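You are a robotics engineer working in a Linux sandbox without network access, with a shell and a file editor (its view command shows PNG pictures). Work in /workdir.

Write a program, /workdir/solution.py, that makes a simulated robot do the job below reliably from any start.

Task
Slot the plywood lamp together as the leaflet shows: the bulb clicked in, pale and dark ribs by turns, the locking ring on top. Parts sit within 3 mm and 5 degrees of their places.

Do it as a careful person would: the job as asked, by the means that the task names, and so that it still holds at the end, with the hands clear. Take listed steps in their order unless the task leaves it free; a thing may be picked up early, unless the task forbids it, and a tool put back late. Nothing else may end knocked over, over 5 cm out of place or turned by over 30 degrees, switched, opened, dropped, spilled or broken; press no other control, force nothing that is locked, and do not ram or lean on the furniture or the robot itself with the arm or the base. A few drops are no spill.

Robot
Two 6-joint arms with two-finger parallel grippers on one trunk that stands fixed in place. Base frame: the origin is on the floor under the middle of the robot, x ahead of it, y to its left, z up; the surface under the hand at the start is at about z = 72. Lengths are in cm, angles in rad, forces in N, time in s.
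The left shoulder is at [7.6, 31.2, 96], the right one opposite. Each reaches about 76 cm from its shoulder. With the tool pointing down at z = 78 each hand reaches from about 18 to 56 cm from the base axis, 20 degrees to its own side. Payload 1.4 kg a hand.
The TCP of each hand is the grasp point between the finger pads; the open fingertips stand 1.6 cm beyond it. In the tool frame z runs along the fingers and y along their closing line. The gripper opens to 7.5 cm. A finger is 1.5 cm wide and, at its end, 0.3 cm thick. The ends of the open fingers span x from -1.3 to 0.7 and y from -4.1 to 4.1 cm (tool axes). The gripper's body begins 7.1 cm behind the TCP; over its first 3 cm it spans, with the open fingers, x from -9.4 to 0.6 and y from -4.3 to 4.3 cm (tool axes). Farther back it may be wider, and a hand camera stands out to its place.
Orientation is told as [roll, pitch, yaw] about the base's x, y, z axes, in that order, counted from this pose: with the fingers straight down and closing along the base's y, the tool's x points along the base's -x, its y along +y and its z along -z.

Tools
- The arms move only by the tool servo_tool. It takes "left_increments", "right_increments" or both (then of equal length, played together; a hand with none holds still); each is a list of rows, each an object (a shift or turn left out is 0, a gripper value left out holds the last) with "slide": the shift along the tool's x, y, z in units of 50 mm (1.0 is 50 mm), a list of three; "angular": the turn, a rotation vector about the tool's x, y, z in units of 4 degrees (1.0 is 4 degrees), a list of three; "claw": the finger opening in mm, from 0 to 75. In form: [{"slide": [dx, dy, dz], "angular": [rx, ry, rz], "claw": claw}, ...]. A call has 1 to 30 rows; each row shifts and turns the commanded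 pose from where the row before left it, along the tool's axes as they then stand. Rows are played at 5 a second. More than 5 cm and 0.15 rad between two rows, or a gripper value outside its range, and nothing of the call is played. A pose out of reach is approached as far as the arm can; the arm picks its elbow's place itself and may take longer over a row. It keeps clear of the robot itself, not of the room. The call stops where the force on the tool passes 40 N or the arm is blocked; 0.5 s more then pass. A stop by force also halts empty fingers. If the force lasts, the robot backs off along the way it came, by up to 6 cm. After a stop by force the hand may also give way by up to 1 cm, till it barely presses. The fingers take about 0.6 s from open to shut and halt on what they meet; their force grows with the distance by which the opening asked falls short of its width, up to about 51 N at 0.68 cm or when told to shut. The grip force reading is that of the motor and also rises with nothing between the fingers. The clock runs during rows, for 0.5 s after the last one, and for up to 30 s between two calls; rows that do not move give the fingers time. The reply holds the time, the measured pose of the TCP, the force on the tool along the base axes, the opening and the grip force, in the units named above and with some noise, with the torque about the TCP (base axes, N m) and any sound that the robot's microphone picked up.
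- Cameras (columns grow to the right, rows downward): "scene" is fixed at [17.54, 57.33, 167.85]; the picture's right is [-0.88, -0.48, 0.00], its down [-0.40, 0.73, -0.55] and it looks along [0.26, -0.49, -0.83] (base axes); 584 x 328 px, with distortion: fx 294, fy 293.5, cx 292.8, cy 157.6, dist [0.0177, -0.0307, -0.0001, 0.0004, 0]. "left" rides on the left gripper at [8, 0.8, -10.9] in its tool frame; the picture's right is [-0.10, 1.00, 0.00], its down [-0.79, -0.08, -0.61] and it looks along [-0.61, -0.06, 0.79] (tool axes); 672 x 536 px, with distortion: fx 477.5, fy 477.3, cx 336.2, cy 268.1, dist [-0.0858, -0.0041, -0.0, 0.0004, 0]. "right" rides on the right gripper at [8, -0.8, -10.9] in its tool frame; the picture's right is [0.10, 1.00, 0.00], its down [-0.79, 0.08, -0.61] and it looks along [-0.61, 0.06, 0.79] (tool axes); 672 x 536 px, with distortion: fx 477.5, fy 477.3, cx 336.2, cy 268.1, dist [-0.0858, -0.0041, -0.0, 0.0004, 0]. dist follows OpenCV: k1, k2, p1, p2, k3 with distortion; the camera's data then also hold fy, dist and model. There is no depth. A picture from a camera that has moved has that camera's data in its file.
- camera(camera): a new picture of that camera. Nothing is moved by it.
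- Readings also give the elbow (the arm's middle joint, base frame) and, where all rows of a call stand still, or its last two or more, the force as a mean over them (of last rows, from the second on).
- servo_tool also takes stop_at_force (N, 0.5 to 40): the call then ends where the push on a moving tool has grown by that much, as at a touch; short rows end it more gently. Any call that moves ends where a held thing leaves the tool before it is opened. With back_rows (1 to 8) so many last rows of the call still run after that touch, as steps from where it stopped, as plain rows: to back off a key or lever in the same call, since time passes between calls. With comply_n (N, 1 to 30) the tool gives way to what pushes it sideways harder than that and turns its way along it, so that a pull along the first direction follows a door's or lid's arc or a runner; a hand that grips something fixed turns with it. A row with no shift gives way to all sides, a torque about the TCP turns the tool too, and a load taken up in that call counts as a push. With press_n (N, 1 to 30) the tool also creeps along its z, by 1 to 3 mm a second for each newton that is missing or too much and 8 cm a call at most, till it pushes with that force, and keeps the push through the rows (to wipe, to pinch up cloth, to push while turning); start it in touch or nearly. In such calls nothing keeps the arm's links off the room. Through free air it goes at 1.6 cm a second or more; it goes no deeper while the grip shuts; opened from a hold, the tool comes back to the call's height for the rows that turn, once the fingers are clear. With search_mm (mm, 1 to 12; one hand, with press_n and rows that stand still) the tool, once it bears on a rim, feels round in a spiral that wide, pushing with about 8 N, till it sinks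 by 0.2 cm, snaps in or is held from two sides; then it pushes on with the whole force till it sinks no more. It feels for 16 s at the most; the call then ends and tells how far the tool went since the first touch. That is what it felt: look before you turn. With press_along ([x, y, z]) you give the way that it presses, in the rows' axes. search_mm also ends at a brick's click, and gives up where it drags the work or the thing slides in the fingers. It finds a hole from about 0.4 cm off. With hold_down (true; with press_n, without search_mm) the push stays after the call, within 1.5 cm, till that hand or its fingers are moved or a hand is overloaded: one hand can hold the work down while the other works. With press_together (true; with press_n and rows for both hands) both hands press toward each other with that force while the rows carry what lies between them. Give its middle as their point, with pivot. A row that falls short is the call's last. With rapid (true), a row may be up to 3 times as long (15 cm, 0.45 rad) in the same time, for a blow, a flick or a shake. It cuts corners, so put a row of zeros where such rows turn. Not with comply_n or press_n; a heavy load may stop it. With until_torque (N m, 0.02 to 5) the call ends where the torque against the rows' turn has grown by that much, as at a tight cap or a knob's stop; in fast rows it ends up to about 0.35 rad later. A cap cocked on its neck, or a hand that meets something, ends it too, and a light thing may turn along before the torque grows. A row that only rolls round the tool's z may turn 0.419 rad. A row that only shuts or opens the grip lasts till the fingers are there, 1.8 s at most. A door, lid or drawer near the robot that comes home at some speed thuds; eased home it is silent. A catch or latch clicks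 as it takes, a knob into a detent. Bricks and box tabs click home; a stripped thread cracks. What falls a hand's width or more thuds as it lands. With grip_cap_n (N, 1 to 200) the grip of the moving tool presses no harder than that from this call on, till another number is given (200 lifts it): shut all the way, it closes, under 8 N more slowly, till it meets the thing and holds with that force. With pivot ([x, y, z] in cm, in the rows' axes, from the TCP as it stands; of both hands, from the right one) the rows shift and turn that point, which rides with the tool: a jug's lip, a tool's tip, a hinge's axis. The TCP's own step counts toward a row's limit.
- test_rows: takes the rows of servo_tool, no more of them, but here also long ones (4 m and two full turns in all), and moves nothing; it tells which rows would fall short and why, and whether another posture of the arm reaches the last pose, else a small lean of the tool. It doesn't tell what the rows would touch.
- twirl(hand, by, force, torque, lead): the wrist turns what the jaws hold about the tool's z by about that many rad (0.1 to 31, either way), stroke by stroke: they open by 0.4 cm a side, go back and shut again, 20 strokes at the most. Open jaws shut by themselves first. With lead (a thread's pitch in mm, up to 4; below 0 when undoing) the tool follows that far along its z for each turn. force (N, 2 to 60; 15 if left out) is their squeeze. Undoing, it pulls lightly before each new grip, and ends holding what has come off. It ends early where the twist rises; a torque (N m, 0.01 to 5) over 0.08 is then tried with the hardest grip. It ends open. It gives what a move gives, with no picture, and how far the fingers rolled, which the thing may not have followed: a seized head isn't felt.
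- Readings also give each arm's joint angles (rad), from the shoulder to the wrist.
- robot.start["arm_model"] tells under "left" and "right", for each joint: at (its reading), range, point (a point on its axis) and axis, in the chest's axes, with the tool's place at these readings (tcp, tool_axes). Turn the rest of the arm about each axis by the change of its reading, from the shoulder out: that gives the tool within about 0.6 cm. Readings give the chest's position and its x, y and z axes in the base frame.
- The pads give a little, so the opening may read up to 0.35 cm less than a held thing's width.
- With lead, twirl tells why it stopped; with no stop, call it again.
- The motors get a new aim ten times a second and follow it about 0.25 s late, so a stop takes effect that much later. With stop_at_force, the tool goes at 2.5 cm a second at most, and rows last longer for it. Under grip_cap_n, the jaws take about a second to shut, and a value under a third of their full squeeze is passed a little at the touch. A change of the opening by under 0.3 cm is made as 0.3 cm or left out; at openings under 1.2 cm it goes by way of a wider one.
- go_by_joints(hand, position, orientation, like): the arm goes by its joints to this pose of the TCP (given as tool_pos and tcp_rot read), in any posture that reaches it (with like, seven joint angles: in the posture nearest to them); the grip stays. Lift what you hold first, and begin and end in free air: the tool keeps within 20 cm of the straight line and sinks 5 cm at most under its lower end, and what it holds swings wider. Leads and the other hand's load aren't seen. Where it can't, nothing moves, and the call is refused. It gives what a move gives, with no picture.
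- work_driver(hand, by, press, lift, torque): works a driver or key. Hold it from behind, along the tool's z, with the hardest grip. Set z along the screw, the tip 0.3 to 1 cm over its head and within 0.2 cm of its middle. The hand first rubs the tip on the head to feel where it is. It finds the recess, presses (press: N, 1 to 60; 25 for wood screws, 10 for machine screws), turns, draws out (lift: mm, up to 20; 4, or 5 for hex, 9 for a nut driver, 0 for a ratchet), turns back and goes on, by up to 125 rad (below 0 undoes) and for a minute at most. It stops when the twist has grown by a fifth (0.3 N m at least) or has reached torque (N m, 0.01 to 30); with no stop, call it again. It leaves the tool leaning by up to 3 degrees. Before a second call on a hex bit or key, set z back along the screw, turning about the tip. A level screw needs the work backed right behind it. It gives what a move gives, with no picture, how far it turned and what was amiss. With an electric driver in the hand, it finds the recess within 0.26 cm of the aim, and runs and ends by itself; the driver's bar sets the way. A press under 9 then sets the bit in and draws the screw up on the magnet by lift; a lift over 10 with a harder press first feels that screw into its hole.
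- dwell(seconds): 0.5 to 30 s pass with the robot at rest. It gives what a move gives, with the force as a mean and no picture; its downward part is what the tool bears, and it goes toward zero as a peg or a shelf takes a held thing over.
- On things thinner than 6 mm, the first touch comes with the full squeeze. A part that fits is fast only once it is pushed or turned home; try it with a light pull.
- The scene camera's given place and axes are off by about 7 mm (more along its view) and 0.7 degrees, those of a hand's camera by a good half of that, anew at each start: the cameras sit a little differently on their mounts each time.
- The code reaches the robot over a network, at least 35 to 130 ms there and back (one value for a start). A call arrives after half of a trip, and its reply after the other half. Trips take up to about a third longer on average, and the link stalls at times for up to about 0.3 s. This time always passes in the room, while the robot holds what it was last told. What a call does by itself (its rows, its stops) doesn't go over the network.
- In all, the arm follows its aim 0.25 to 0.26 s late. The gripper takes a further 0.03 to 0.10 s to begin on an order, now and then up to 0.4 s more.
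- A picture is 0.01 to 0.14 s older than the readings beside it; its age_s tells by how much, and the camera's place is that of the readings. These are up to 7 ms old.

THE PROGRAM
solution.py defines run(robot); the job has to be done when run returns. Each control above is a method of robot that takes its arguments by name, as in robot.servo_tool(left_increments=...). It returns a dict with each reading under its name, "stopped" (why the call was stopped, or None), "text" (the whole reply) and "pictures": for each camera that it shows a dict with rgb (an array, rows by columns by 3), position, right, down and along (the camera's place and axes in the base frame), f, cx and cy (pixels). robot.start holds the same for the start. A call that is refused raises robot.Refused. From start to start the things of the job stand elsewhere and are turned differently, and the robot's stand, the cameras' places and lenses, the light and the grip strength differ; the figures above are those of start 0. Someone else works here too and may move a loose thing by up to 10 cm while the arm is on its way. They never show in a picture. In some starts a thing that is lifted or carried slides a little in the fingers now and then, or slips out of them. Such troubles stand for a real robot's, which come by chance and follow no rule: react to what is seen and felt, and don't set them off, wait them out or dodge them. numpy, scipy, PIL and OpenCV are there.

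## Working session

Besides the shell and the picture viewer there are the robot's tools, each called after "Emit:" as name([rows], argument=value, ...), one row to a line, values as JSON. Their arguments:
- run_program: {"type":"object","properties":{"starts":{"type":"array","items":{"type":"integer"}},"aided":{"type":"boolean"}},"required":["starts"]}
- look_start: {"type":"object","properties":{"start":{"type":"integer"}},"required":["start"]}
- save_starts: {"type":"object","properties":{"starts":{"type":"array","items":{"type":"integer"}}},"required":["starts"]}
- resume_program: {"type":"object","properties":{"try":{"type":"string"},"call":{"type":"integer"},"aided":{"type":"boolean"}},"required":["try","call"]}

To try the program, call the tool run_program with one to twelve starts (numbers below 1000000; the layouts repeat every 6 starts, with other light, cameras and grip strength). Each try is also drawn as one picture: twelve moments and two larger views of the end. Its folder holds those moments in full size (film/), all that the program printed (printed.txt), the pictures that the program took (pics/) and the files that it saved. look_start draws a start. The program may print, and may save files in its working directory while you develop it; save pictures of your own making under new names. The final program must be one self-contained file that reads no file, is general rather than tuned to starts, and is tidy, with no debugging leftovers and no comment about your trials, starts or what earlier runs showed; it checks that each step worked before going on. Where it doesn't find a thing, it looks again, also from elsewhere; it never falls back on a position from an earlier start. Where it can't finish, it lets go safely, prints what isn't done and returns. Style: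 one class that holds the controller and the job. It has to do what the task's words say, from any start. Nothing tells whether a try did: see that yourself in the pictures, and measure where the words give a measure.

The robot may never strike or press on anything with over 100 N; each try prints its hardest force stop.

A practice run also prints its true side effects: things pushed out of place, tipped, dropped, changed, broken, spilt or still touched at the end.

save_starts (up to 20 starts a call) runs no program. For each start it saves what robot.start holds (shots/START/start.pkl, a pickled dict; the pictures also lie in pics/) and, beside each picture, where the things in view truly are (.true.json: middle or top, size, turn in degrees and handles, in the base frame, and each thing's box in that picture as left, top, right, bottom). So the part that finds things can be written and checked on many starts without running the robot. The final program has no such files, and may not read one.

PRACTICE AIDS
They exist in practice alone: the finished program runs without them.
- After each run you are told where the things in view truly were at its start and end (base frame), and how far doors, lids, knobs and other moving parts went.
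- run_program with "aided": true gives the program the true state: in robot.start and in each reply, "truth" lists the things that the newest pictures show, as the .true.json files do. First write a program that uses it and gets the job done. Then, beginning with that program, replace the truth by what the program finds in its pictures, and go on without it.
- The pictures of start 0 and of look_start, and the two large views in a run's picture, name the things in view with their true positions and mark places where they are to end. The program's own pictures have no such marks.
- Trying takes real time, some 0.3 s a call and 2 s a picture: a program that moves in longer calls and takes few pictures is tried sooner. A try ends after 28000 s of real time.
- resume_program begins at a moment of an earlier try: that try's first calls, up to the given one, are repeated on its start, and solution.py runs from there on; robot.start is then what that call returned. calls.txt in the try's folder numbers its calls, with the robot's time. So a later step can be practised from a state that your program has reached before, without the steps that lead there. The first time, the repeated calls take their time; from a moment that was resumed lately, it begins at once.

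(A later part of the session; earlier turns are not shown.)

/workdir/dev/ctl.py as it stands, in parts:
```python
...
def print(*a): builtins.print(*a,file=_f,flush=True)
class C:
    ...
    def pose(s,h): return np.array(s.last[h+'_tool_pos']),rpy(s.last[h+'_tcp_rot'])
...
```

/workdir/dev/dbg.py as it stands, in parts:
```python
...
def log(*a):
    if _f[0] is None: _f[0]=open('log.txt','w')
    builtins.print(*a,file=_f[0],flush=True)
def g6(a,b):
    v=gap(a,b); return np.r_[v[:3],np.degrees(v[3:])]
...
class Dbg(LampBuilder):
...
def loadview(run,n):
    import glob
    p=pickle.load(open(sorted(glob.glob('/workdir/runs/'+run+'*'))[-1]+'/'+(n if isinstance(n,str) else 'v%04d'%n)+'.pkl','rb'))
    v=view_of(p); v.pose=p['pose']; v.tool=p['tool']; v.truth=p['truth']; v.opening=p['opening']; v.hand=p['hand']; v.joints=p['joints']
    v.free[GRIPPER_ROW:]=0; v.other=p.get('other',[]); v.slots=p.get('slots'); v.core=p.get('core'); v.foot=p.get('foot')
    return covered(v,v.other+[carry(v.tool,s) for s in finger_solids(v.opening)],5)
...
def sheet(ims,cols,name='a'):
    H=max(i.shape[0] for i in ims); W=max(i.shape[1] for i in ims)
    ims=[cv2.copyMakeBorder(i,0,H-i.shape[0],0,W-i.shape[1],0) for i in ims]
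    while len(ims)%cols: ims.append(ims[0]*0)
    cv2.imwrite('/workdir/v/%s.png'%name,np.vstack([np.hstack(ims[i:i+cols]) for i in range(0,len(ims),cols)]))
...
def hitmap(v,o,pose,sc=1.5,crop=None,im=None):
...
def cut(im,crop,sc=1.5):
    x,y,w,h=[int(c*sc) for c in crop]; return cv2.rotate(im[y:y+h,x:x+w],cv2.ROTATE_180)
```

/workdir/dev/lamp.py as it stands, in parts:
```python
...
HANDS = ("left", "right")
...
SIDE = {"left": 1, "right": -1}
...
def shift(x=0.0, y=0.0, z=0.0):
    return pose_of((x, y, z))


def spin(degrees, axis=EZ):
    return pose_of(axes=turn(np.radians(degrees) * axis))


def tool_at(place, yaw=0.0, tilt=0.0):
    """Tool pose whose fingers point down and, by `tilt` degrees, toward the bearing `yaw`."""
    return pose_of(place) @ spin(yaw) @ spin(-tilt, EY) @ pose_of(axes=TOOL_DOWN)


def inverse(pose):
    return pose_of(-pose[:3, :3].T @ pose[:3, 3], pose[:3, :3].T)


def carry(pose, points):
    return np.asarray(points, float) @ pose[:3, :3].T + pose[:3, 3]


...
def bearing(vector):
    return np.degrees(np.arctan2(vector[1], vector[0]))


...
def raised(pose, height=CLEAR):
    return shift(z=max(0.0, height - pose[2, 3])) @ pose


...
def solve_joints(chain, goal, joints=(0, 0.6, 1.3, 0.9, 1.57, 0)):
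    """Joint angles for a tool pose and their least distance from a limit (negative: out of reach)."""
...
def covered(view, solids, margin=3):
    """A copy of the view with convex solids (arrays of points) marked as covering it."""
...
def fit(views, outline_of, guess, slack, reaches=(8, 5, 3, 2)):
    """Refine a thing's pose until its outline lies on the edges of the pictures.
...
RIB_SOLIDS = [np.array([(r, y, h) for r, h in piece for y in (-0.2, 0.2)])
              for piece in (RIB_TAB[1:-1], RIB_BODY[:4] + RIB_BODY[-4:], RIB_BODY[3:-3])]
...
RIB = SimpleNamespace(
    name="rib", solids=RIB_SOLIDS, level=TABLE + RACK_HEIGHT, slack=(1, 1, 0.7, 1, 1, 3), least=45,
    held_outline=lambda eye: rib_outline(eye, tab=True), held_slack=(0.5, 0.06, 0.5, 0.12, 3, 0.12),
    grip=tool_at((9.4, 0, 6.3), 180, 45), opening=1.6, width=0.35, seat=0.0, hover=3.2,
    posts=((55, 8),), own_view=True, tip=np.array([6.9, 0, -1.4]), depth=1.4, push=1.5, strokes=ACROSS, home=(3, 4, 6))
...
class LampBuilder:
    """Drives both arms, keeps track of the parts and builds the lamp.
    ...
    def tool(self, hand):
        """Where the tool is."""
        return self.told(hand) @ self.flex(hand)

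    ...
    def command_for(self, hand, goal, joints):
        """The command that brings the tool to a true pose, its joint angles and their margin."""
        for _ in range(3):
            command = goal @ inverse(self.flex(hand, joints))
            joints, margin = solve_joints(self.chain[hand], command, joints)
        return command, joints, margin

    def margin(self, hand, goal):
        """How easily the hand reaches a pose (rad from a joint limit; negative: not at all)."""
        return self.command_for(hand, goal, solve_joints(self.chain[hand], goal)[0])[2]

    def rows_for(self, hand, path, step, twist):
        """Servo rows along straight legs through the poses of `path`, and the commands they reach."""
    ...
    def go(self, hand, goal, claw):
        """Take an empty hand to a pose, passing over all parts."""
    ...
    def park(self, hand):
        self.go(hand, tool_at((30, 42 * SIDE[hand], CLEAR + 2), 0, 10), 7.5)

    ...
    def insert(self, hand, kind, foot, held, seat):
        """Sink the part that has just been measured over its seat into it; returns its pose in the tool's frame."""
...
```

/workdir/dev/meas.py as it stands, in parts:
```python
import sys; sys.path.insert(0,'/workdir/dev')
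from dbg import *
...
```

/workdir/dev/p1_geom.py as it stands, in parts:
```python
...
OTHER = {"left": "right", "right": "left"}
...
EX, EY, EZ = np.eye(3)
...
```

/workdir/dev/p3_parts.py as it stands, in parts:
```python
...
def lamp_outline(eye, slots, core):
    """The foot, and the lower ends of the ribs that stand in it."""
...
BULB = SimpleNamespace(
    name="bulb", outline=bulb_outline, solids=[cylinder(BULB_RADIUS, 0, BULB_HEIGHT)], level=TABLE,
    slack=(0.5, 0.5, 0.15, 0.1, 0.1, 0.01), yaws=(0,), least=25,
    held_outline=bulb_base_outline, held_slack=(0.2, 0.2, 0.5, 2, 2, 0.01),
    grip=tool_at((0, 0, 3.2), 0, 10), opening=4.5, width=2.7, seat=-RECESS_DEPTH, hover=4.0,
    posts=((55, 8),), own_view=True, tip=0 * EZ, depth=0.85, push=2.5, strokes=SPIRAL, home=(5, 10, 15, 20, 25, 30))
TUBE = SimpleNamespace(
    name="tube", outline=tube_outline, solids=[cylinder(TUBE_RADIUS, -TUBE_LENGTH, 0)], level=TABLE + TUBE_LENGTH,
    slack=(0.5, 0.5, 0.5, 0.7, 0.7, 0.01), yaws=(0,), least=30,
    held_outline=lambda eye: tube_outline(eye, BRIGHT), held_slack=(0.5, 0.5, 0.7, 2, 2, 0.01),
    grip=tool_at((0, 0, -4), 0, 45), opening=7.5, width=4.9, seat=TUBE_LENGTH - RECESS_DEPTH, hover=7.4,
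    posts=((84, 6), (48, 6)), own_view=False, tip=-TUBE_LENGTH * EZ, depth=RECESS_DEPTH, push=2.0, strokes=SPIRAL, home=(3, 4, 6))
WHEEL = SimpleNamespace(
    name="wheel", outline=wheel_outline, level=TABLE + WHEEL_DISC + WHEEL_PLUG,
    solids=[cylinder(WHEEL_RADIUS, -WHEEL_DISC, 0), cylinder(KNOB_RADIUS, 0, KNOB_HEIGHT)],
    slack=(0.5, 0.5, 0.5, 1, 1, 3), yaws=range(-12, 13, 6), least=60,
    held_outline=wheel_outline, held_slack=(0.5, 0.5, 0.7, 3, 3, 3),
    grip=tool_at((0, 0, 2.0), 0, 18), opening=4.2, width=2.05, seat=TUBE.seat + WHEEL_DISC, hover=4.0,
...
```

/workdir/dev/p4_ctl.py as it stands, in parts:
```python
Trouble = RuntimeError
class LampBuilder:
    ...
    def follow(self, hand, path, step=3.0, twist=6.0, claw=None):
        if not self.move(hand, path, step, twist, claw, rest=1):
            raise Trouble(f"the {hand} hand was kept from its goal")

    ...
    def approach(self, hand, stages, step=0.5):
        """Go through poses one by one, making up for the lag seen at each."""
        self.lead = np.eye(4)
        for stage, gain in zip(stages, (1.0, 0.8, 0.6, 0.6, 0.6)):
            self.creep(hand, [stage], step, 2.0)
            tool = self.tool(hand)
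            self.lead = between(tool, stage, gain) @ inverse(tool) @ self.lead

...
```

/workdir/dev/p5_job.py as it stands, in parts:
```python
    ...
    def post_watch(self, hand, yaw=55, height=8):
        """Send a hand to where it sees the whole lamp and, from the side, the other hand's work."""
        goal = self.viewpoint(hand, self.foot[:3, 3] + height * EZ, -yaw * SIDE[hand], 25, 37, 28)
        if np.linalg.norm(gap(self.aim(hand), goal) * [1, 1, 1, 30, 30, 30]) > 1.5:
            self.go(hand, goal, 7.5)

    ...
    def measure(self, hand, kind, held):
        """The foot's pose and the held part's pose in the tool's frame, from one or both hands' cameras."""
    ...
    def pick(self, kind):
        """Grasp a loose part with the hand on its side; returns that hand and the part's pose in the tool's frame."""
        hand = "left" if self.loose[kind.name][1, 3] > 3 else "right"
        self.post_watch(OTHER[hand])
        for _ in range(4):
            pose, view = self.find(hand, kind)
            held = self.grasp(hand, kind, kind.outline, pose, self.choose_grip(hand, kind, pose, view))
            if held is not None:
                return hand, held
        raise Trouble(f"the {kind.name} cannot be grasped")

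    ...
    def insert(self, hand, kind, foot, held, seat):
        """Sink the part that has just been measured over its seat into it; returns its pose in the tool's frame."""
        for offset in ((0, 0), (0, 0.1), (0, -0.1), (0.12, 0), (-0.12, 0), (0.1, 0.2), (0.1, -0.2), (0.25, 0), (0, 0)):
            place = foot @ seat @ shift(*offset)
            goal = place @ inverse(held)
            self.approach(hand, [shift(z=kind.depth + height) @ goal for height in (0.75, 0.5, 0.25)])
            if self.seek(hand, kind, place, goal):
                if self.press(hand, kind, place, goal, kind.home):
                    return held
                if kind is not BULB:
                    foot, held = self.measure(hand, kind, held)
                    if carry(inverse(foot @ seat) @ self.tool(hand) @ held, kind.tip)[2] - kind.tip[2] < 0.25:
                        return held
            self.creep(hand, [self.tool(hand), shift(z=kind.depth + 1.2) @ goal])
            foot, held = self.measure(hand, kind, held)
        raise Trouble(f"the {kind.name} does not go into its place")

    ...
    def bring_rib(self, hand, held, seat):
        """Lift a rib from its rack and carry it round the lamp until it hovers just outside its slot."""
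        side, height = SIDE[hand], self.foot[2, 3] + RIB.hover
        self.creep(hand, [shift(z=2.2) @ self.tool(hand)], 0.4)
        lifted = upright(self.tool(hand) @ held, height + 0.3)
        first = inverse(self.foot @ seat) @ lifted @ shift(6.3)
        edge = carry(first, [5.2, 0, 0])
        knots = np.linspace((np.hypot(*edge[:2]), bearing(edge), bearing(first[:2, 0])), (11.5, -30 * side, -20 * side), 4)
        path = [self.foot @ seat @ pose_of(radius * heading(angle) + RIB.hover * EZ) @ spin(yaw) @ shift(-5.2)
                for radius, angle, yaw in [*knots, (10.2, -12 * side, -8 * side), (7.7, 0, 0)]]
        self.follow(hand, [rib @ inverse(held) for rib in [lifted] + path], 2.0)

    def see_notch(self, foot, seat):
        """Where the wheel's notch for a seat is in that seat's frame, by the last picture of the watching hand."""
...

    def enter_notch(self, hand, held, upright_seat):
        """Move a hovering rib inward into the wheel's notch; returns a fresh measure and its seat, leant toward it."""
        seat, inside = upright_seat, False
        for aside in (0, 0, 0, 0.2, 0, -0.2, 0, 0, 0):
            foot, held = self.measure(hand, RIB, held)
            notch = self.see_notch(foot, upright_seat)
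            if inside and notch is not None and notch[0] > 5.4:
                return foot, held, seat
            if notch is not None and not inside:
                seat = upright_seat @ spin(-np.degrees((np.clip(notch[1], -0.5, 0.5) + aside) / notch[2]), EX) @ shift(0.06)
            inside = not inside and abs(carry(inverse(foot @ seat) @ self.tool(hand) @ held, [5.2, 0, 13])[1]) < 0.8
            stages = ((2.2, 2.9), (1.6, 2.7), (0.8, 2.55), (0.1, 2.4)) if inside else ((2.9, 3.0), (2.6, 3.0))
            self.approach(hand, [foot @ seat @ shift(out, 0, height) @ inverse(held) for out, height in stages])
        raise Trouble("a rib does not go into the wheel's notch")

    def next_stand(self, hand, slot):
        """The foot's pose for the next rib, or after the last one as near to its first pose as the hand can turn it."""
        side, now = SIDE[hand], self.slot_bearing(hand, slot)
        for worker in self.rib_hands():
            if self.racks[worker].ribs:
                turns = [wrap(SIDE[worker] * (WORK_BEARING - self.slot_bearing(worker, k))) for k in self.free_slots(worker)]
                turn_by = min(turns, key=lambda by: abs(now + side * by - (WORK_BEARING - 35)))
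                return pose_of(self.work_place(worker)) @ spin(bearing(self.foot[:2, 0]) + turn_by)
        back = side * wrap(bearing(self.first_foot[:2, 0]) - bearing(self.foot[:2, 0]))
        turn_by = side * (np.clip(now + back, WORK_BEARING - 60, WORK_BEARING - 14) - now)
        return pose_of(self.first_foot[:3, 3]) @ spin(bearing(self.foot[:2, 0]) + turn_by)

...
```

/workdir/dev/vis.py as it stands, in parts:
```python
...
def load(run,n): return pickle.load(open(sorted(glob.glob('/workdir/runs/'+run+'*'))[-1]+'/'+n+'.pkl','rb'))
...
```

```bash
cd /workdir && cat > /tmp/e.py <<'E'
import sys,glob; sys.path.insert(0,'/workdir/dev')
from dbg import *
R='021_start2'
for a,b in ((161,167),(210,216),(251,257),(293,299),(334,340),(377,383),(387,393),(428,434),(470,476),(480,486),(490,496),(500,506)):
    fs=[]
    for n in (a,b):
        v=loadview(R,n); rib=v.tool@inverse(RIB.grip)
        r=fit([covered(v,[carry(rib,s) for s in RIB_SOLIDS],8)],lambda e: lamp_outline(e,v.slots,v.core),v.foot,(1,1,1,1,1,2),(20,14,8,5,3,2))
        k=round(bearing((inverse(r.pose)@rib)[:2,0])/30); fs.append((r.pose@spin(30*k),v.tool,r,v.joints))
    T=shift(5.9,0,15)
    print(a,b,fs[0][2].hits,fs[1][2].hits,'foot change at notch',g6(fs[0][0]@T,fs[1][0]@T),'told move',g6(fs[0][0]@T,fs[1][1]@inverse(fs[0][1])@fs[0][0]@T),'dq',np.degrees(fs[1][3]-fs[0][3]))
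E
python3 /tmp/e.py
cat > /tmp/a.py <<'E'
import sys; sys.path.insert(0,'/workdir/dev')
from dbg import *
ims=[]
for n in (496,497):
    v=loadview('021_start2',n); o=lambda e: lamp_outline(e,v.slots,v.core)
    f=fit([v],o,v.foot,(1,1,1,1,1,2),(12,8,5,3,2)); print(f.hits,f.share,v.slots)
    ims.append(cut(hitmap(v,o,f.pose),(80,0,500,430)))
sheet(ims,2)
E
python3 /tmp/a.py
```

```text
161 167 195 191 foot change at notch [-0.07 -0.17 -0.01  0.   -0.04  0.2 ] told move [-2.34  0.22 -0.9  -0.78 -0.42  0.59] dq [-1.2  5.5 -5.5  0.4  0.  -0.8]
210 216 167 166 foot change at notch [-0.06 -0.17  0.    0.05 -0.07  0.21] told move [-2.65  0.04 -0.35  0.23  0.3   0.53] dq [-1.55  4.87 -5.73  0.23 -0.8  -0.69]
251 257 170 169 foot change at notch [-0.05 -0.15  0.01  0.02 -0.08  0.22] told move [-2.46  0.19 -0.72 -1.16  0.34  0.66] dq [-0.69  5.73 -5.44 -0.34  0.92 -0.92]
293 299 169 168 foot change at notch [-0.07 -0.17  0.    0.   -0.1   0.18] told move [-2.84  0.32 -0.56 -1.58  0.28  0.63] dq [-0.8   6.07 -6.59  0.52  0.97 -1.32]
334 340 185 172 foot change at notch [-0.07 -0.16  0.02 -0.01 -0.03  0.24] told move [-2.45  0.   -0.44 -1.66 -0.33  0.48] dq [-1.09  5.1  -6.02  1.49  0.63 -1.49]
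377 383 151 141 foot change at notch [-0.1  -0.19 -0.04  0.   -0.02  0.23] told move [-2.2   0.49 -0.5  -2.31 -0.93  0.4 ] dq [ 0.    4.93 -6.59  3.21  1.49 -0.97]
387 393 155 152 foot change at notch [-0.03 -0.04  0.01 -0.03 -0.06  0.12] told move [-2.79 -0.01 -0.19  1.17  0.66  0.  ] dq [-2.18  4.81 -5.21 -1.09 -2.12 -1.2 ]
428 434 115 109 foot change at notch [-0.02  0.17  0.01 -0.06  0.05 -0.21] told move [-2.69  0.1  -0.72  0.04 -0.49 -0.44] dq [-1.78  6.02 -5.79  0.11 -0.97 -0.92]
470 476 113 94 foot change at notch [ 0.01  0.25  0.02 -0.13 -0.02 -0.04] told move [-2.66 -0.09 -0.42  1.47 -0.01 -0.82] dq [-0.11  6.07 -6.02  0.11  1.49 -0.4 ]
480 486 107 90 foot change at notch [-0.01  0.2  -0.01 -0.1  -0.08 -0.02] told move [-2.79 -0.21 -0.4  -0.33 -0.03  0.2 ] dq [-0.97  6.07 -5.96 -0.4  -1.09 -0.69]
490 496 105 85 foot change at notch [-0.04  0.11 -0.06 -0.15 -0.08  0.  ] told move [-2.84 -0.22 -0.34  0.01 -0.19 -0.01] dq [-0.8   6.02 -6.3   0.4  -0.46 -0.63]
500 506 104 87 foot change at notch [-0.03  0.11 -0.05 -0.1  -0.05 -0.02] told move [-2.75 -0.13 -0.19  0.3   0.46 -0.18] dq [-0.69  5.73 -5.84 -0.52 -0.06 -0.69]
94 0.6527777777777778 [5, 7, 9, 11, 1, 3, 6]
161 0.7155555555555555 [5, 7, 9, 11, 1, 3, 6]
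```

View /workdir/v/a.png

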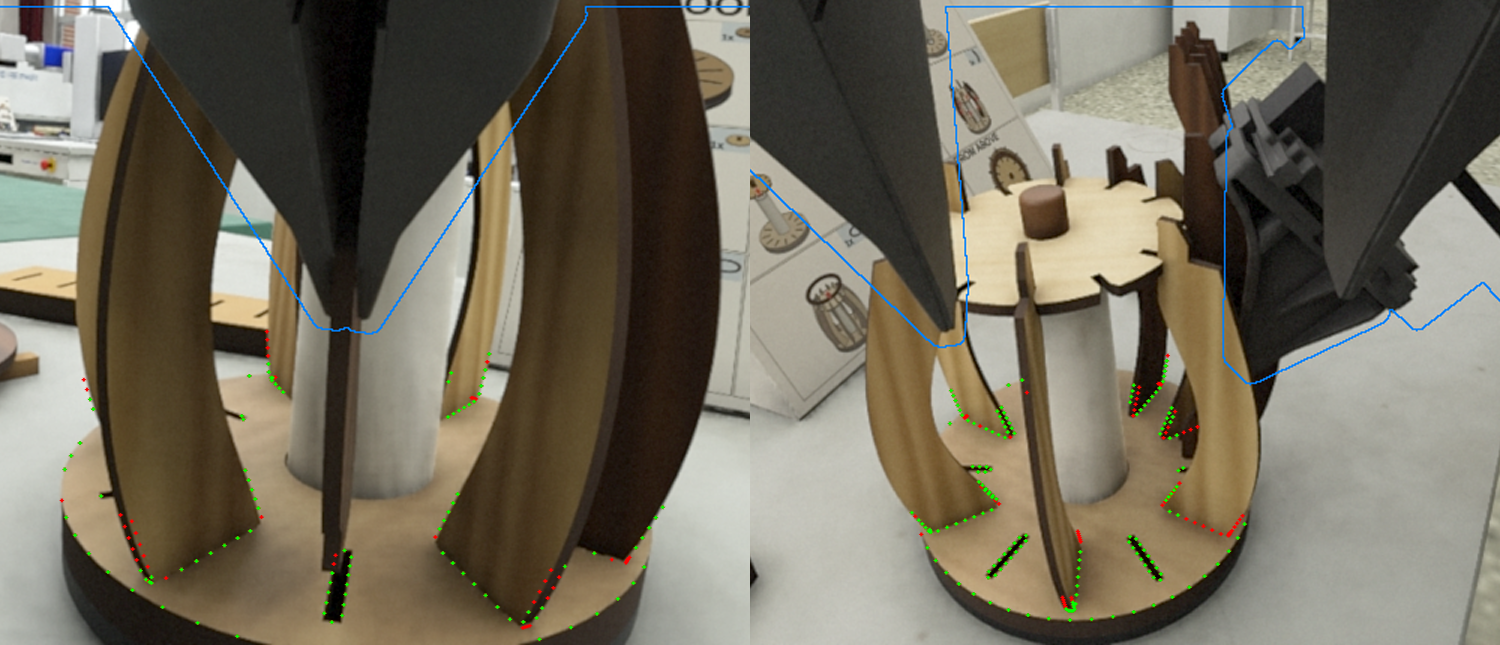

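```bash
cd /workdir && grep -c test_rows runs/021_start1/calls.txt; tail -28 runs/021_start1/calls.txt | head -12; cat > /tmp/f.py <<'E'
import sys,glob; sys.path.insert(0,'/workdir/dev')
from dbg import *
c=LampBuilder.__new__(LampBuilder); c.__dict__.update(pickle.load(open('runs/021_start1/prep.state','rb')))
for hand in HANDS:
  for yaw in range(-20,125,14):
    y=yaw*-SIDE[hand]
    g=tool_at((25.2,-3.6,75.1),y,10); cmd,j,m=c.command_for(hand,g,solve_joints(c.chain[hand],g)[0])
    print(hand,y,round(m,2),round(c.margin(hand,raised(g)),2),cmd[:3,3],carry(cmd,[8,0,-10.9]),j)
E
python3 /tmp/f.py; python3 - <<'E'
import pickle
s=pickle.load(open('/workdir/shots/1/start.pkl','rb')); print([k for k in s if k not in('pictures',)]); print(s['text'][-1500:])
E
```

```text
24
42 78.6 s servo_tool
43 78.6 s camera
44 79.6 s servo_tool
45 79.7 s test_rows
46 81.4 s servo_tool
47 83.2 s servo_tool
48 83.2 s camera
49 83.5 s test_rows
50 83.5 s test_rows
51 83.6 s test_rows
52 83.6 s test_rows
53 83.7 s test_rows
left 20 0.62 0.21 [26.69 -2.04 74.88] [17.84 -6.83 83.91] [0.98 0.73 1.79 0.64 1.78 1.44]
left 6 0.86 0.25 [26.62 -2.07 74.89] [16.99 -4.63 84.03] [0.98 0.73 1.78 0.6  1.77 1.2 ]
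left -8 0.98 0.29 [26.54 -2.09 74.89] [16.7  -2.29 84.17] [0.98 0.73 1.78 0.56 1.74 0.96]
left -22 1.0 0.32 [26.46 -2.08 74.91] [16.98  0.06 84.31] [0.99 0.73 1.78 0.53 1.71 0.72]
left -36 1.02 0.34 [26.39 -2.05 74.92] [17.82  2.28 84.44] [1.   0.73 1.78 0.51 1.68 0.48]
left -50 1.04 0.35 [26.33 -2.   74.93] [19.18  4.23 84.57] [1.01 0.73 1.78 0.5  1.64 0.25]
left -64 1.04 0.35 [26.29 -1.93 74.95] [20.97  5.81 84.68] [1.01 0.73 1.78 0.5  1.6  0.02]
left -78 1.03 0.34 [26.26 -1.85 74.97] [23.09  6.9  84.77] [ 1.02  0.73  1.78  0.5   1.56 -0.21]
left -92 1.01 0.33 [26.25 -1.76 74.98] [25.42  7.46 84.84] [ 1.03  0.73  1.78  0.52  1.52 -0.45]
left -106 0.99 0.3 [26.27 -1.67 74.99] [27.82  7.43 84.87] [ 1.04  0.73  1.78  0.55  1.49 -0.69]
left -120 0.96 0.27 [26.3  -1.58 75.  ] [30.14  6.83 84.87] [ 1.04  0.73  1.78  0.58  1.46 -0.92]
right -20 0.71 0.44 [25.79 -0.06 75.51] [16.18  2.84 84.57] [0.95 0.55 2.09 0.34 1.74 1.35]
right -6 0.96 0.48 [25.68 -0.03 75.5 ] [15.46  0.59 84.33] [0.95 0.56 2.08 0.3  1.72 1.1 ]
right 8 0.97 0.51 [25.56 -0.02 75.49] [15.29 -1.78 84.12] [0.96 0.56 2.08 0.27 1.69 0.87]
right 22 0.97 0.54 [25.43 -0.03 75.48] [15.71 -4.11 83.94] [0.96 0.56 2.08 0.25 1.66 0.63]
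right 36 0.97 0.56 [25.31 -0.07 75.47] [16.67 -6.27 83.82] [0.97 0.56 2.08 0.23 1.62 0.4 ]
right 50 0.97 0.56 [25.21 -0.13 75.46] [18.14 -8.14 83.74] [0.98 0.56 2.08 0.22 1.58 0.17]
right 64 0.97 0.56 [25.13 -0.2  75.45] [20.   -9.59 83.73] [ 0.99  0.56  2.08  0.22  1.54 -0.06]
right 78 0.97 0.55 [25.07 -0.29 75.44] [ 22.17 -10.54  83.77] [ 1.    0.56  2.08  0.24  1.5  -0.3 ]
right 92 0.97 0.53 [25.04 -0.38 75.43] [ 24.51 -10.94  83.86] [ 1.01  0.56  2.08  0.26  1.47 -0.53]
right 106 0.97 0.5 [25.04 -0.48 75.43] [ 26.87 -10.77  84.01] [ 1.02  0.56  2.08  0.28  1.44 -0.77]
right 120 0.97 0.46 [25.06 -0.57 75.42] [ 29.12 -10.02  84.2 ] [ 1.03  0.55  2.08  0.32  1.41 -1.01]
['stopped', 'text', 't', 'left_tool_pos', 'left_tcp_rot', 'left_force', 'left_wrist_torque', 'left_width', 'left_gripper_force', 'left_joint angles', 'left_elbow', 'right_tool_pos', 'right_tcp_rot', 'right_force', 'right_wrist_torque', 'right_width', 'right_gripper_force', 'right_joint angles', 'right_elbow', 'chest position', 'chest axes', 'arm_model']
t: 0.0
left_tool_pos: [32.05, 53.23, 95.47]
left_tcp_rot: [0.019, 0.0, 0.003]
left_force: [-0.2, 0.2, -0.2]
left_wrist_torque: [0.0, 0.0, 0.0]
left_width: 7.5
left_gripper_force: 0.0
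left_joint angles: [-0.646, 0.421, 0.0, 1.414, 1.295, 1.587, -0.642]
left_elbow: [16.19, 37.69, 120.08]
right_tool_pos: [33.29, -51.75, 95.55]
right_tcp_rot: [-0.017, 0.0, 0.0]
right_force: [1.0, 0.8, 0.0]
right_wrist_torque: [-0.01, 0.01, -0.02]
right_width: 7.5
right_gripper_force: 0.1
right_joint angles: [-0.595, 0.429, 0.0, 1.398, 1.304, 1.585, -0.595]
right_elbow: [16.7, -37.31, 120.0]
chest position: [-0.01, -0.01, 95.99]
chest axes: [[1.0, -0.0004, 0.0], [0.0004, 1.0, 0.0], [0.0, 0.0, 1.0]]
```

```bash
cd /workdir && cp solution.py dev/full_dev.py && cat > solution.py <<'E'
import sys; sys.path.insert(0,'/workdir/dev')
from dbg import *
def run(robot):
    c=Dbg(robot); c.verbose=False
    c.park('left'); c.go('right',tool_at((34,-15,92),40,5),7.5)
    shown=0
    for y in (0,-12):
      for z in (75,85,95):
        for tilt in (10,0,-12):
            line=[]
            for yaw in (0,30,60,90,120):
                best=None
                for x in (30,28,26,24,22,20):
                    rows=c.rows_for('right',[tool_at((34,y,z),yaw,tilt),tool_at((x,y,z),yaw,tilt)],30,90)[0]
                    if rows is None: best=str(best)+'ik'; break
                    t=c.robot.test_rows(right_increments=rows)['text']
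                    if 'would fall short' in t:
                        if shown<3: log(t[:600]); shown+=1
                        break
                    best=x
                line.append(best)
            log('y',y,'z',z,'tilt',tilt,line)
E
```

```text
(no output)
```

Emit:
run_program(starts=[1], aided=true)

```text
start 1: the program ran to its end; ended at 27 s after 467 calls; force stops 0; side effects: none; picture: runs/022_start1/film.png
truly, at the start (base frame, cm): lamp foot middle [42.8, -1.0, 73.2], turned -86.0 degrees; diffuser tube middle [62.9, -3.8, 80.0], turned -103.0 degrees; notched wheel middle [34.6, -29.9, 73.7], turned -59.0 degrees; pale rib middle [53.6, 30.5, 81.9], turned -156.0 degrees; pale rib middle [55.1, 27.2, 81.9], turned -156.0 degrees; pale rib middle [56.6, 23.9, 81.9], turned -156.0 degrees; pale rib middle [58.1, 20.6, 81.9], turned -156.0 degrees; pale rib middle [59.6, 17.4, 81.9], turned -156.0 degrees; pale rib middle [61.0, 14.1, 81.9], turned -156.0 degrees; dark rib middle [51.0, -25.6, 81.9], turned -179.0 degrees; dark rib middle [51.1, -29.2, 81.9], turned -179.0 degrees; dark rib middle [51.2, -32.8, 81.9], turned -179.0 degrees; dark rib middle [51.3, -36.4, 81.9], turned -179.0 degrees; dark rib middle [51.3, -40.0, 81.9], turned -179.0 degrees; dark rib middle [51.4, -43.6, 81.9], turned -179.0 degrees; locking ring middle [37.2, 22.1, 73.3], turned -102.0 degrees
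truly, at the end (base frame, cm): lamp foot middle [42.8, -1.0, 73.2], turned -86.0 degrees; diffuser tube middle [62.9, -3.8, 80.0], turned -103.0 degrees; notched wheel middle [34.6, -29.9, 73.7], turned -59.0 degrees; pale rib middle [53.6, 30.5, 81.9], turned -156.0 degrees; pale rib middle [55.1, 27.2, 81.9], turned -156.0 degrees; pale rib middle [56.6, 23.9, 81.9], turned -156.0 degrees; pale rib middle [58.1, 20.6, 81.9], turned -156.0 degrees; pale rib middle [59.6, 17.4, 81.9], turned -156.0 degrees; pale rib middle [61.0, 14.1, 81.9], turned -156.0 degrees; dark rib middle [51.0, -25.6, 81.9], turned -179.0 degrees; dark rib middle [51.1, -29.2, 81.9], turned -179.0 degrees; dark rib middle [51.2, -32.8, 81.9], turned -179.0 degrees; dark rib middle [51.3, -36.4, 81.9], turned -179.0 degrees; locking ring middle [37.2, 22.1, 73.3], turned -102.0 degrees; lamp bulb middle [29.0, -10.0, 74.3], turned -62.0 degrees; rib block middle [52.0, -34.6, 72.9], turned -89.0 degrees
```

```bash
cd /workdir && cat runs/022_start1/log.txt
```

```text
right hand would fall short: row 2 (row 2: the arm would meet the robot's body; short by 0.5 cm and 0.0 rad; no clear posture reaches the last pose from here; it does with the tool turned by [-0.175, 0.192, -0.035] rad about the base axes)
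right hand would fall short: row 2 (row 2: the arm would meet the robot's body; short by 0.9 cm and 0.0 rad; no clear posture reaches the last pose from here; it does with the tool turned by [-0.244, 0.07, -0.035] rad about the base axes)
right hand would fall short: row 2 (row 2: the arm would meet the robot's body; short by 0.8 cm and 0.0 rad; no clear posture reaches the last pose from here; it does with the tool turned by [-0.227, 0.122, 0.0] rad about the base axes)
y 0 z 75 tilt 10 [30, 28, 24, 24, 26]
y 0 z 75 tilt 0 [26, 26, 22, 24, 28]
y 0 z 75 tilt -12 [20, 20, 22, 24, 28]
y 0 z 85 tilt 10 [20, 20, 22, 22, 22]
y 0 z 85 tilt 0 [20, 20, 22, 22, 22]
y 0 z 85 tilt -12 [20, 20, 22, 22, 22]
y 0 z 95 tilt 10 [20, 20, 20, 20, 20]
y 0 z 95 tilt 0 [20, 20, 20, 20, 20]
y 0 z 95 tilt -12 ['Noneik', 'Noneik', 'Noneik', 'Noneik', 20]
y -12 z 75 tilt 10 [30, 28, 24, 24, 26]
y -12 z 75 tilt 0 [26, 24, 22, 24, 28]
y -12 z 75 tilt -12 [20, 20, 22, 24, 28]
y -12 z 85 tilt 10 [20, 20, 22, 22, 22]
y -12 z 85 tilt 0 [20, 20, 20, 22, 22]
y -12 z 85 tilt -12 [20, 20, 22, 22, 22]
y -12 z 95 tilt 10 [20, 20, 20, 20, 20]
y -12 z 95 tilt 0 [20, 20, 20, 20, 20]
y -12 z 95 tilt -12 [20, 'Noneik', 20, 20, 20]
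```

```bash
cd /workdir
cat > dev/ed.py <<'E'
def sub(f,a,b,n=1):
    f='/workdir/dev/'+f; s=open(f).read(); assert s.count(a)>=1,(f,a); open(f,'w').write(s.replace(a,b) if n==0 else s.replace(a,b,n))
def between(f,a,b,new):
    f='/workdir/dev/'+f; s=open(f).read(); i=s.index(a); j=s.index(b,i) if b else len(s); open(f,'w').write(s[:i]+new+s[j:])
P1,P2,P3,P4,P5,DBG='p1_geom.py','p2_vision.py','p3_parts.py','p4_ctl.py','p5_job.py','dbg.py'
E
cd dev && python3 - <<'E'
from ed import *
sub(P3,'tool_at((0, 0, 3.2), 0, 10)','tool_at((0, 0, 3.2), 0, 5)')
sub(P5,'''        self.post_watch(OTHER[hand])
        for _ in range(4):''','''        self.park(OTHER[hand])
        for _ in range(4):''')
sub(P5,'''                if kind is not BULB:
                    foot, held = self.measure(hand, kind, held)
                    if carry(inverse(foot @ seat) @ self.tool(hand) @ held, kind.tip)[2] - kind.tip[2] < 0.25:
                        return held
''','''                if kind is WHEEL or kind is RIB:  # both ends of a seated tube are hidden
                    foot, held = self.measure(hand, kind, held)
                height = carry(inverse(foot @ seat) @ self.tool(hand) @ held, kind.tip)[2] - kind.tip[2]
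                if kind is not BULB and height < (0.5 if kind is TUBE else 0.25):
                    return held
''')
sub(P5,'(10.2, -12 * side, -8 * side), (7.7, 0, 0)]]','(10.2, -12 * side, -8 * side),\n                                           (7.8, 10 * side, 0), (7.7, 2 * side, 0)]]')
between(P5,'    def enter_notch(self','    def next_stand(self','''    def enter_notch(self, hand, held, upright_seat):
        """Move a hovering rib inward into the wheel's notch; returns a fresh measure and its seat, leant toward it.

        The rib always comes from the same side, so that the play in the arm's first joint stays taken up."""
        side, seat = SIDE[hand], upright_seat
        for aside in (0, 0, 0, -0.2, 0.2, -0.2, 0.2, 0):
            foot, held = self.measure(hand, RIB, held)
            notch = self.see_notch(foot, upright_seat)
            if notch is not None:
                lean = (np.clip(notch[1], -0.5, 0.5) + side * aside) / notch[2]
                seat = upright_seat @ spin(-np.degrees(lean), EX) @ shift(0.06)
            out, across = carry(inverse(foot @ seat) @ self.tool(hand) @ held, [6.9, 0, 0])[:2] - [6.9, 0]
            if -0.2 < side * across < 0.9 and out < 3.5:
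                stages = ((2.1, 0, 2.9), (1.6, 0, 2.7), (0.8, 0, 2.55), (0.1, 0, 2.4))
                self.approach(hand, [foot @ seat @ shift(*stage) @ inverse(held) for stage in stages])
                foot, held = self.measure(hand, RIB, held)
                notch = self.see_notch(foot, upright_seat)
                if notch is not None and notch[0] > 5.5:
                    return foot, held, seat
            stages = ((2.6, 0, 3), (2.6, 1.4 * side, 3), (2.5, 0.3 * side, 3))
            self.follow(hand, [foot @ seat @ shift(*stage) @ inverse(held) for stage in stages], 0.8)
        raise Trouble("a rib does not go into the wheel's notch")

''')
E
cd .. && sh dev/build.sh && cp dev/full_dev.py solution.py && cat > /tmp/f.py <<'E'
import sys,glob; sys.path.insert(0,'/workdir/dev')
from dbg import *
c=LampBuilder.__new__(LampBuilder); c.__dict__.update(pickle.load(open('runs/021_start1/prep.state','rb')))
for hand in HANDS:
    print([[round(float(c.margin(hand,tool_at((x,y,95),-30*SIDE[hand],5))),2) for x in (26,35,44,48)] for y in (-20,-5,5)])
E
python3 /tmp/f.py
```

```text
[[-1.0, -1.0, -1.0, -1.0], [0.17, -0.1, -1.0, -1.0], [0.33, 0.23, -0.12, -1.0]]
[[0.5, 0.48, 0.34, 0.2], [0.46, 0.36, 0.01, -1.0], [0.31, 0.03, -1.0, -1.0]]
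```

Emit:
run_program(starts=[2,3], aided=true)

```text
start 2: the program crashed; ended at 983 s after 709 calls; force stops 0; side effects: none; picture: runs/023_start2/film.png
truly, at the start (base frame, cm): lamp foot middle [43.5, -2.8, 73.2], turned -83.0 degrees; diffuser tube middle [58.9, -13.8, 80.0], turned -105.0 degrees; notched wheel middle [37.0, -30.2, 73.7], turned -76.0 degrees; pale rib middle [52.9, 31.2, 81.9], turned -161.0 degrees; pale rib middle [54.1, 27.8, 81.9], turned -161.0 degrees; pale rib middle [55.3, 24.4, 81.9], turned -161.0 degrees; pale rib middle [56.5, 20.9, 81.9], turned -161.0 degrees; pale rib middle [57.6, 17.5, 81.9], turned -161.0 degrees; pale rib middle [58.8, 14.1, 81.9], turned -161.0 degrees; dark rib middle [50.6, -27.1, 81.9], turned -162.0 degrees; dark rib middle [51.7, -30.5, 81.9], turned -162.0 degrees; dark rib middle [52.8, -33.9, 81.9], turned -162.0 degrees; dark rib middle [53.9, -37.3, 81.9], turned -162.0 degrees; dark rib middle [55.0, -40.8, 81.9], turned -162.0 degrees; dark rib middle [56.1, -44.2, 81.9], turned -162.0 degrees; locking ring middle [37.5, 23.8, 73.3], turned -94.0 degrees
truly, at the end (base frame, cm): lamp foot middle [44.6, -3.5, 73.2], turned -85.0 degrees; diffuser tube middle [44.6, -3.5, 81.0], turned -101.0 degrees; notched wheel middle [44.5, -3.5, 89.9], turned -60.0 degrees; pale rib middle [44.1, 4.2, 82.5], turned 95.0 degrees; pale rib middle [51.0, 0.8, 82.5], turned 35.0 degrees; pale rib middle [51.5, -7.0, 82.5], turned -25.0 degrees; pale rib middle [45.0, -11.2, 82.5], turned -85.0 degrees; pale rib middle [37.7, 0.0, 82.5], turned 155.0 degrees; dark rib middle [36.9, -3.9, 82.5], turned -175.0 degrees; dark rib middle [40.3, 3.0, 82.5], turned 125.0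 degrees; dark rib middle [48.0, 3.4, 82.5], turned 65.0 degrees; dark rib middle [52.3, -3.1, 82.5], turned 5.0 degrees; dark rib middle [48.8, -10.0, 82.5], turned -55.0 degrees; dark rib middle [41.1, -10.4, 82.5], turned -115.0 degrees; locking ring middle [37.5, 23.8, 73.3], turned -94.0 degrees; ring rest middle [37.5, 23.8, 72.5], turned -94.0 degrees
Traceback (most recent call last):
  File "solution.py", line 11, in run
    log('===== ring'); h=c.lay_ring(); c.park(h); c.inspect(OTHER[h],RING,shift(z=RING.seat)); c.mark('ring')
                         ~~~~~~~~~~^^
  File "/workdir/dev/lamp.py", line 1269, in lay_ring
    hand, held = self.pick(RING)
                 ~~~~~~~~~^^^^^^
  File "/workdir/dev/lamp.py", line 1043, in pick
    raise Trouble(f"the {kind.name} cannot be grasped")
RuntimeError: the ring cannot be grasped

start 3: the program crashed; ended at 127 s after 77 calls; force stops 0; side effects: none; picture: runs/023_start3/film.png
truly, at the start (base frame, cm): lamp foot middle [39.6, -4.5, 73.2], turned -92.0 degrees; diffuser tube middle [56.6, -9.0, 80.0], turned -60.0 degrees; notched wheel middle [37.9, -30.1, 73.7], turned -91.0 degrees; pale rib middle [53.7, 33.8, 81.9], turned 175.0 degrees; pale rib middle [53.5, 30.3, 81.9], turned 175.0 degrees; pale rib middle [53.2, 26.7, 81.9], turned 175.0 degrees; pale rib middle [52.9, 23.1, 81.9], turned 175.0 degrees; pale rib middle [52.6, 19.5, 81.9], turned 175.0 degrees; pale rib middle [52.3, 15.9, 81.9], turned 175.0 degrees; dark rib middle [49.7, -20.3, 81.9], turned -175.0 degrees; dark rib middle [50.0, -23.9, 81.9], turned -175.0 degrees; dark rib middle [50.3, -27.5, 81.9], turned -175.0 degrees; dark rib middle [50.7, -31.1, 81.9], turned -175.0 degrees; dark rib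 middle [51.0, -34.7, 81.9], turned -175.0 degrees; dark rib middle [51.4, -38.2, 81.9], turned -175.0 degrees; locking ring middle [38.2, 24.6, 73.3], turned -91.0 degrees
truly, at the end (base frame, cm): lamp foot middle [40.2, -3.9, 73.2], turned -95.0 degrees; diffuser tube middle [56.6, -9.0, 80.0], turned -60.0 degrees; notched wheel middle [37.9, -30.1, 73.7], turned -91.0 degrees; pale rib middle [53.7, 33.8, 81.9], turned 175.0 degrees; pale rib middle [53.5, 30.3, 81.9], turned 175.0 degrees; pale rib middle [53.2, 26.7, 81.9], turned 175.0 degrees; pale rib middle [52.9, 23.1, 81.9], turned 175.0 degrees; pale rib middle [52.6, 19.5, 81.9], turned 175.0 degrees; pale rib middle [52.3, 15.9, 81.9], turned 175.0 degrees; dark rib middle [49.7, -20.3, 81.9], turned -175.0 degrees; dark rib middle [50.0, -23.9, 81.9], turned -175.0 degrees; dark rib middle [50.3, -27.5, 81.9], turned -175.0 degrees; dark rib middle [50.7, -31.1, 81.9], turned -175.0 degrees; dark rib middle [51.0, -34.7, 81.9], turned -175.0 degrees; dark rib middle [51.4, -38.2, 81.9], turned -175.0 degrees; locking ring middle [38.2, 24.6, 73.3], turned -91.0 degrees
Traceback (most recent call last):
  File "solution.py", line 7, in run
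    log('=====',kind.name); c.fit_core(kind); log(xyz(c.foot),time.time()-t); c.mark(kind.name)
                            ~~~~~~~~~~^^^^^^
  File "/workdir/dev/lamp.py", line 1110, in fit_core
    hand, held = self.pick(kind)
                 ~~~~~~~~~^^^^^^
  File "/workdir/dev/lamp.py", line 1039, in pick
    pose, view = self.find(hand, kind)
                 ~~~~~~~~~^^^^^^^^^^^^
  File "/workdir/dev/lamp.py", line 913, in find
    raise Trouble(f"the {kind.name} is not to be found")
RuntimeError: the tube is not to be found
```

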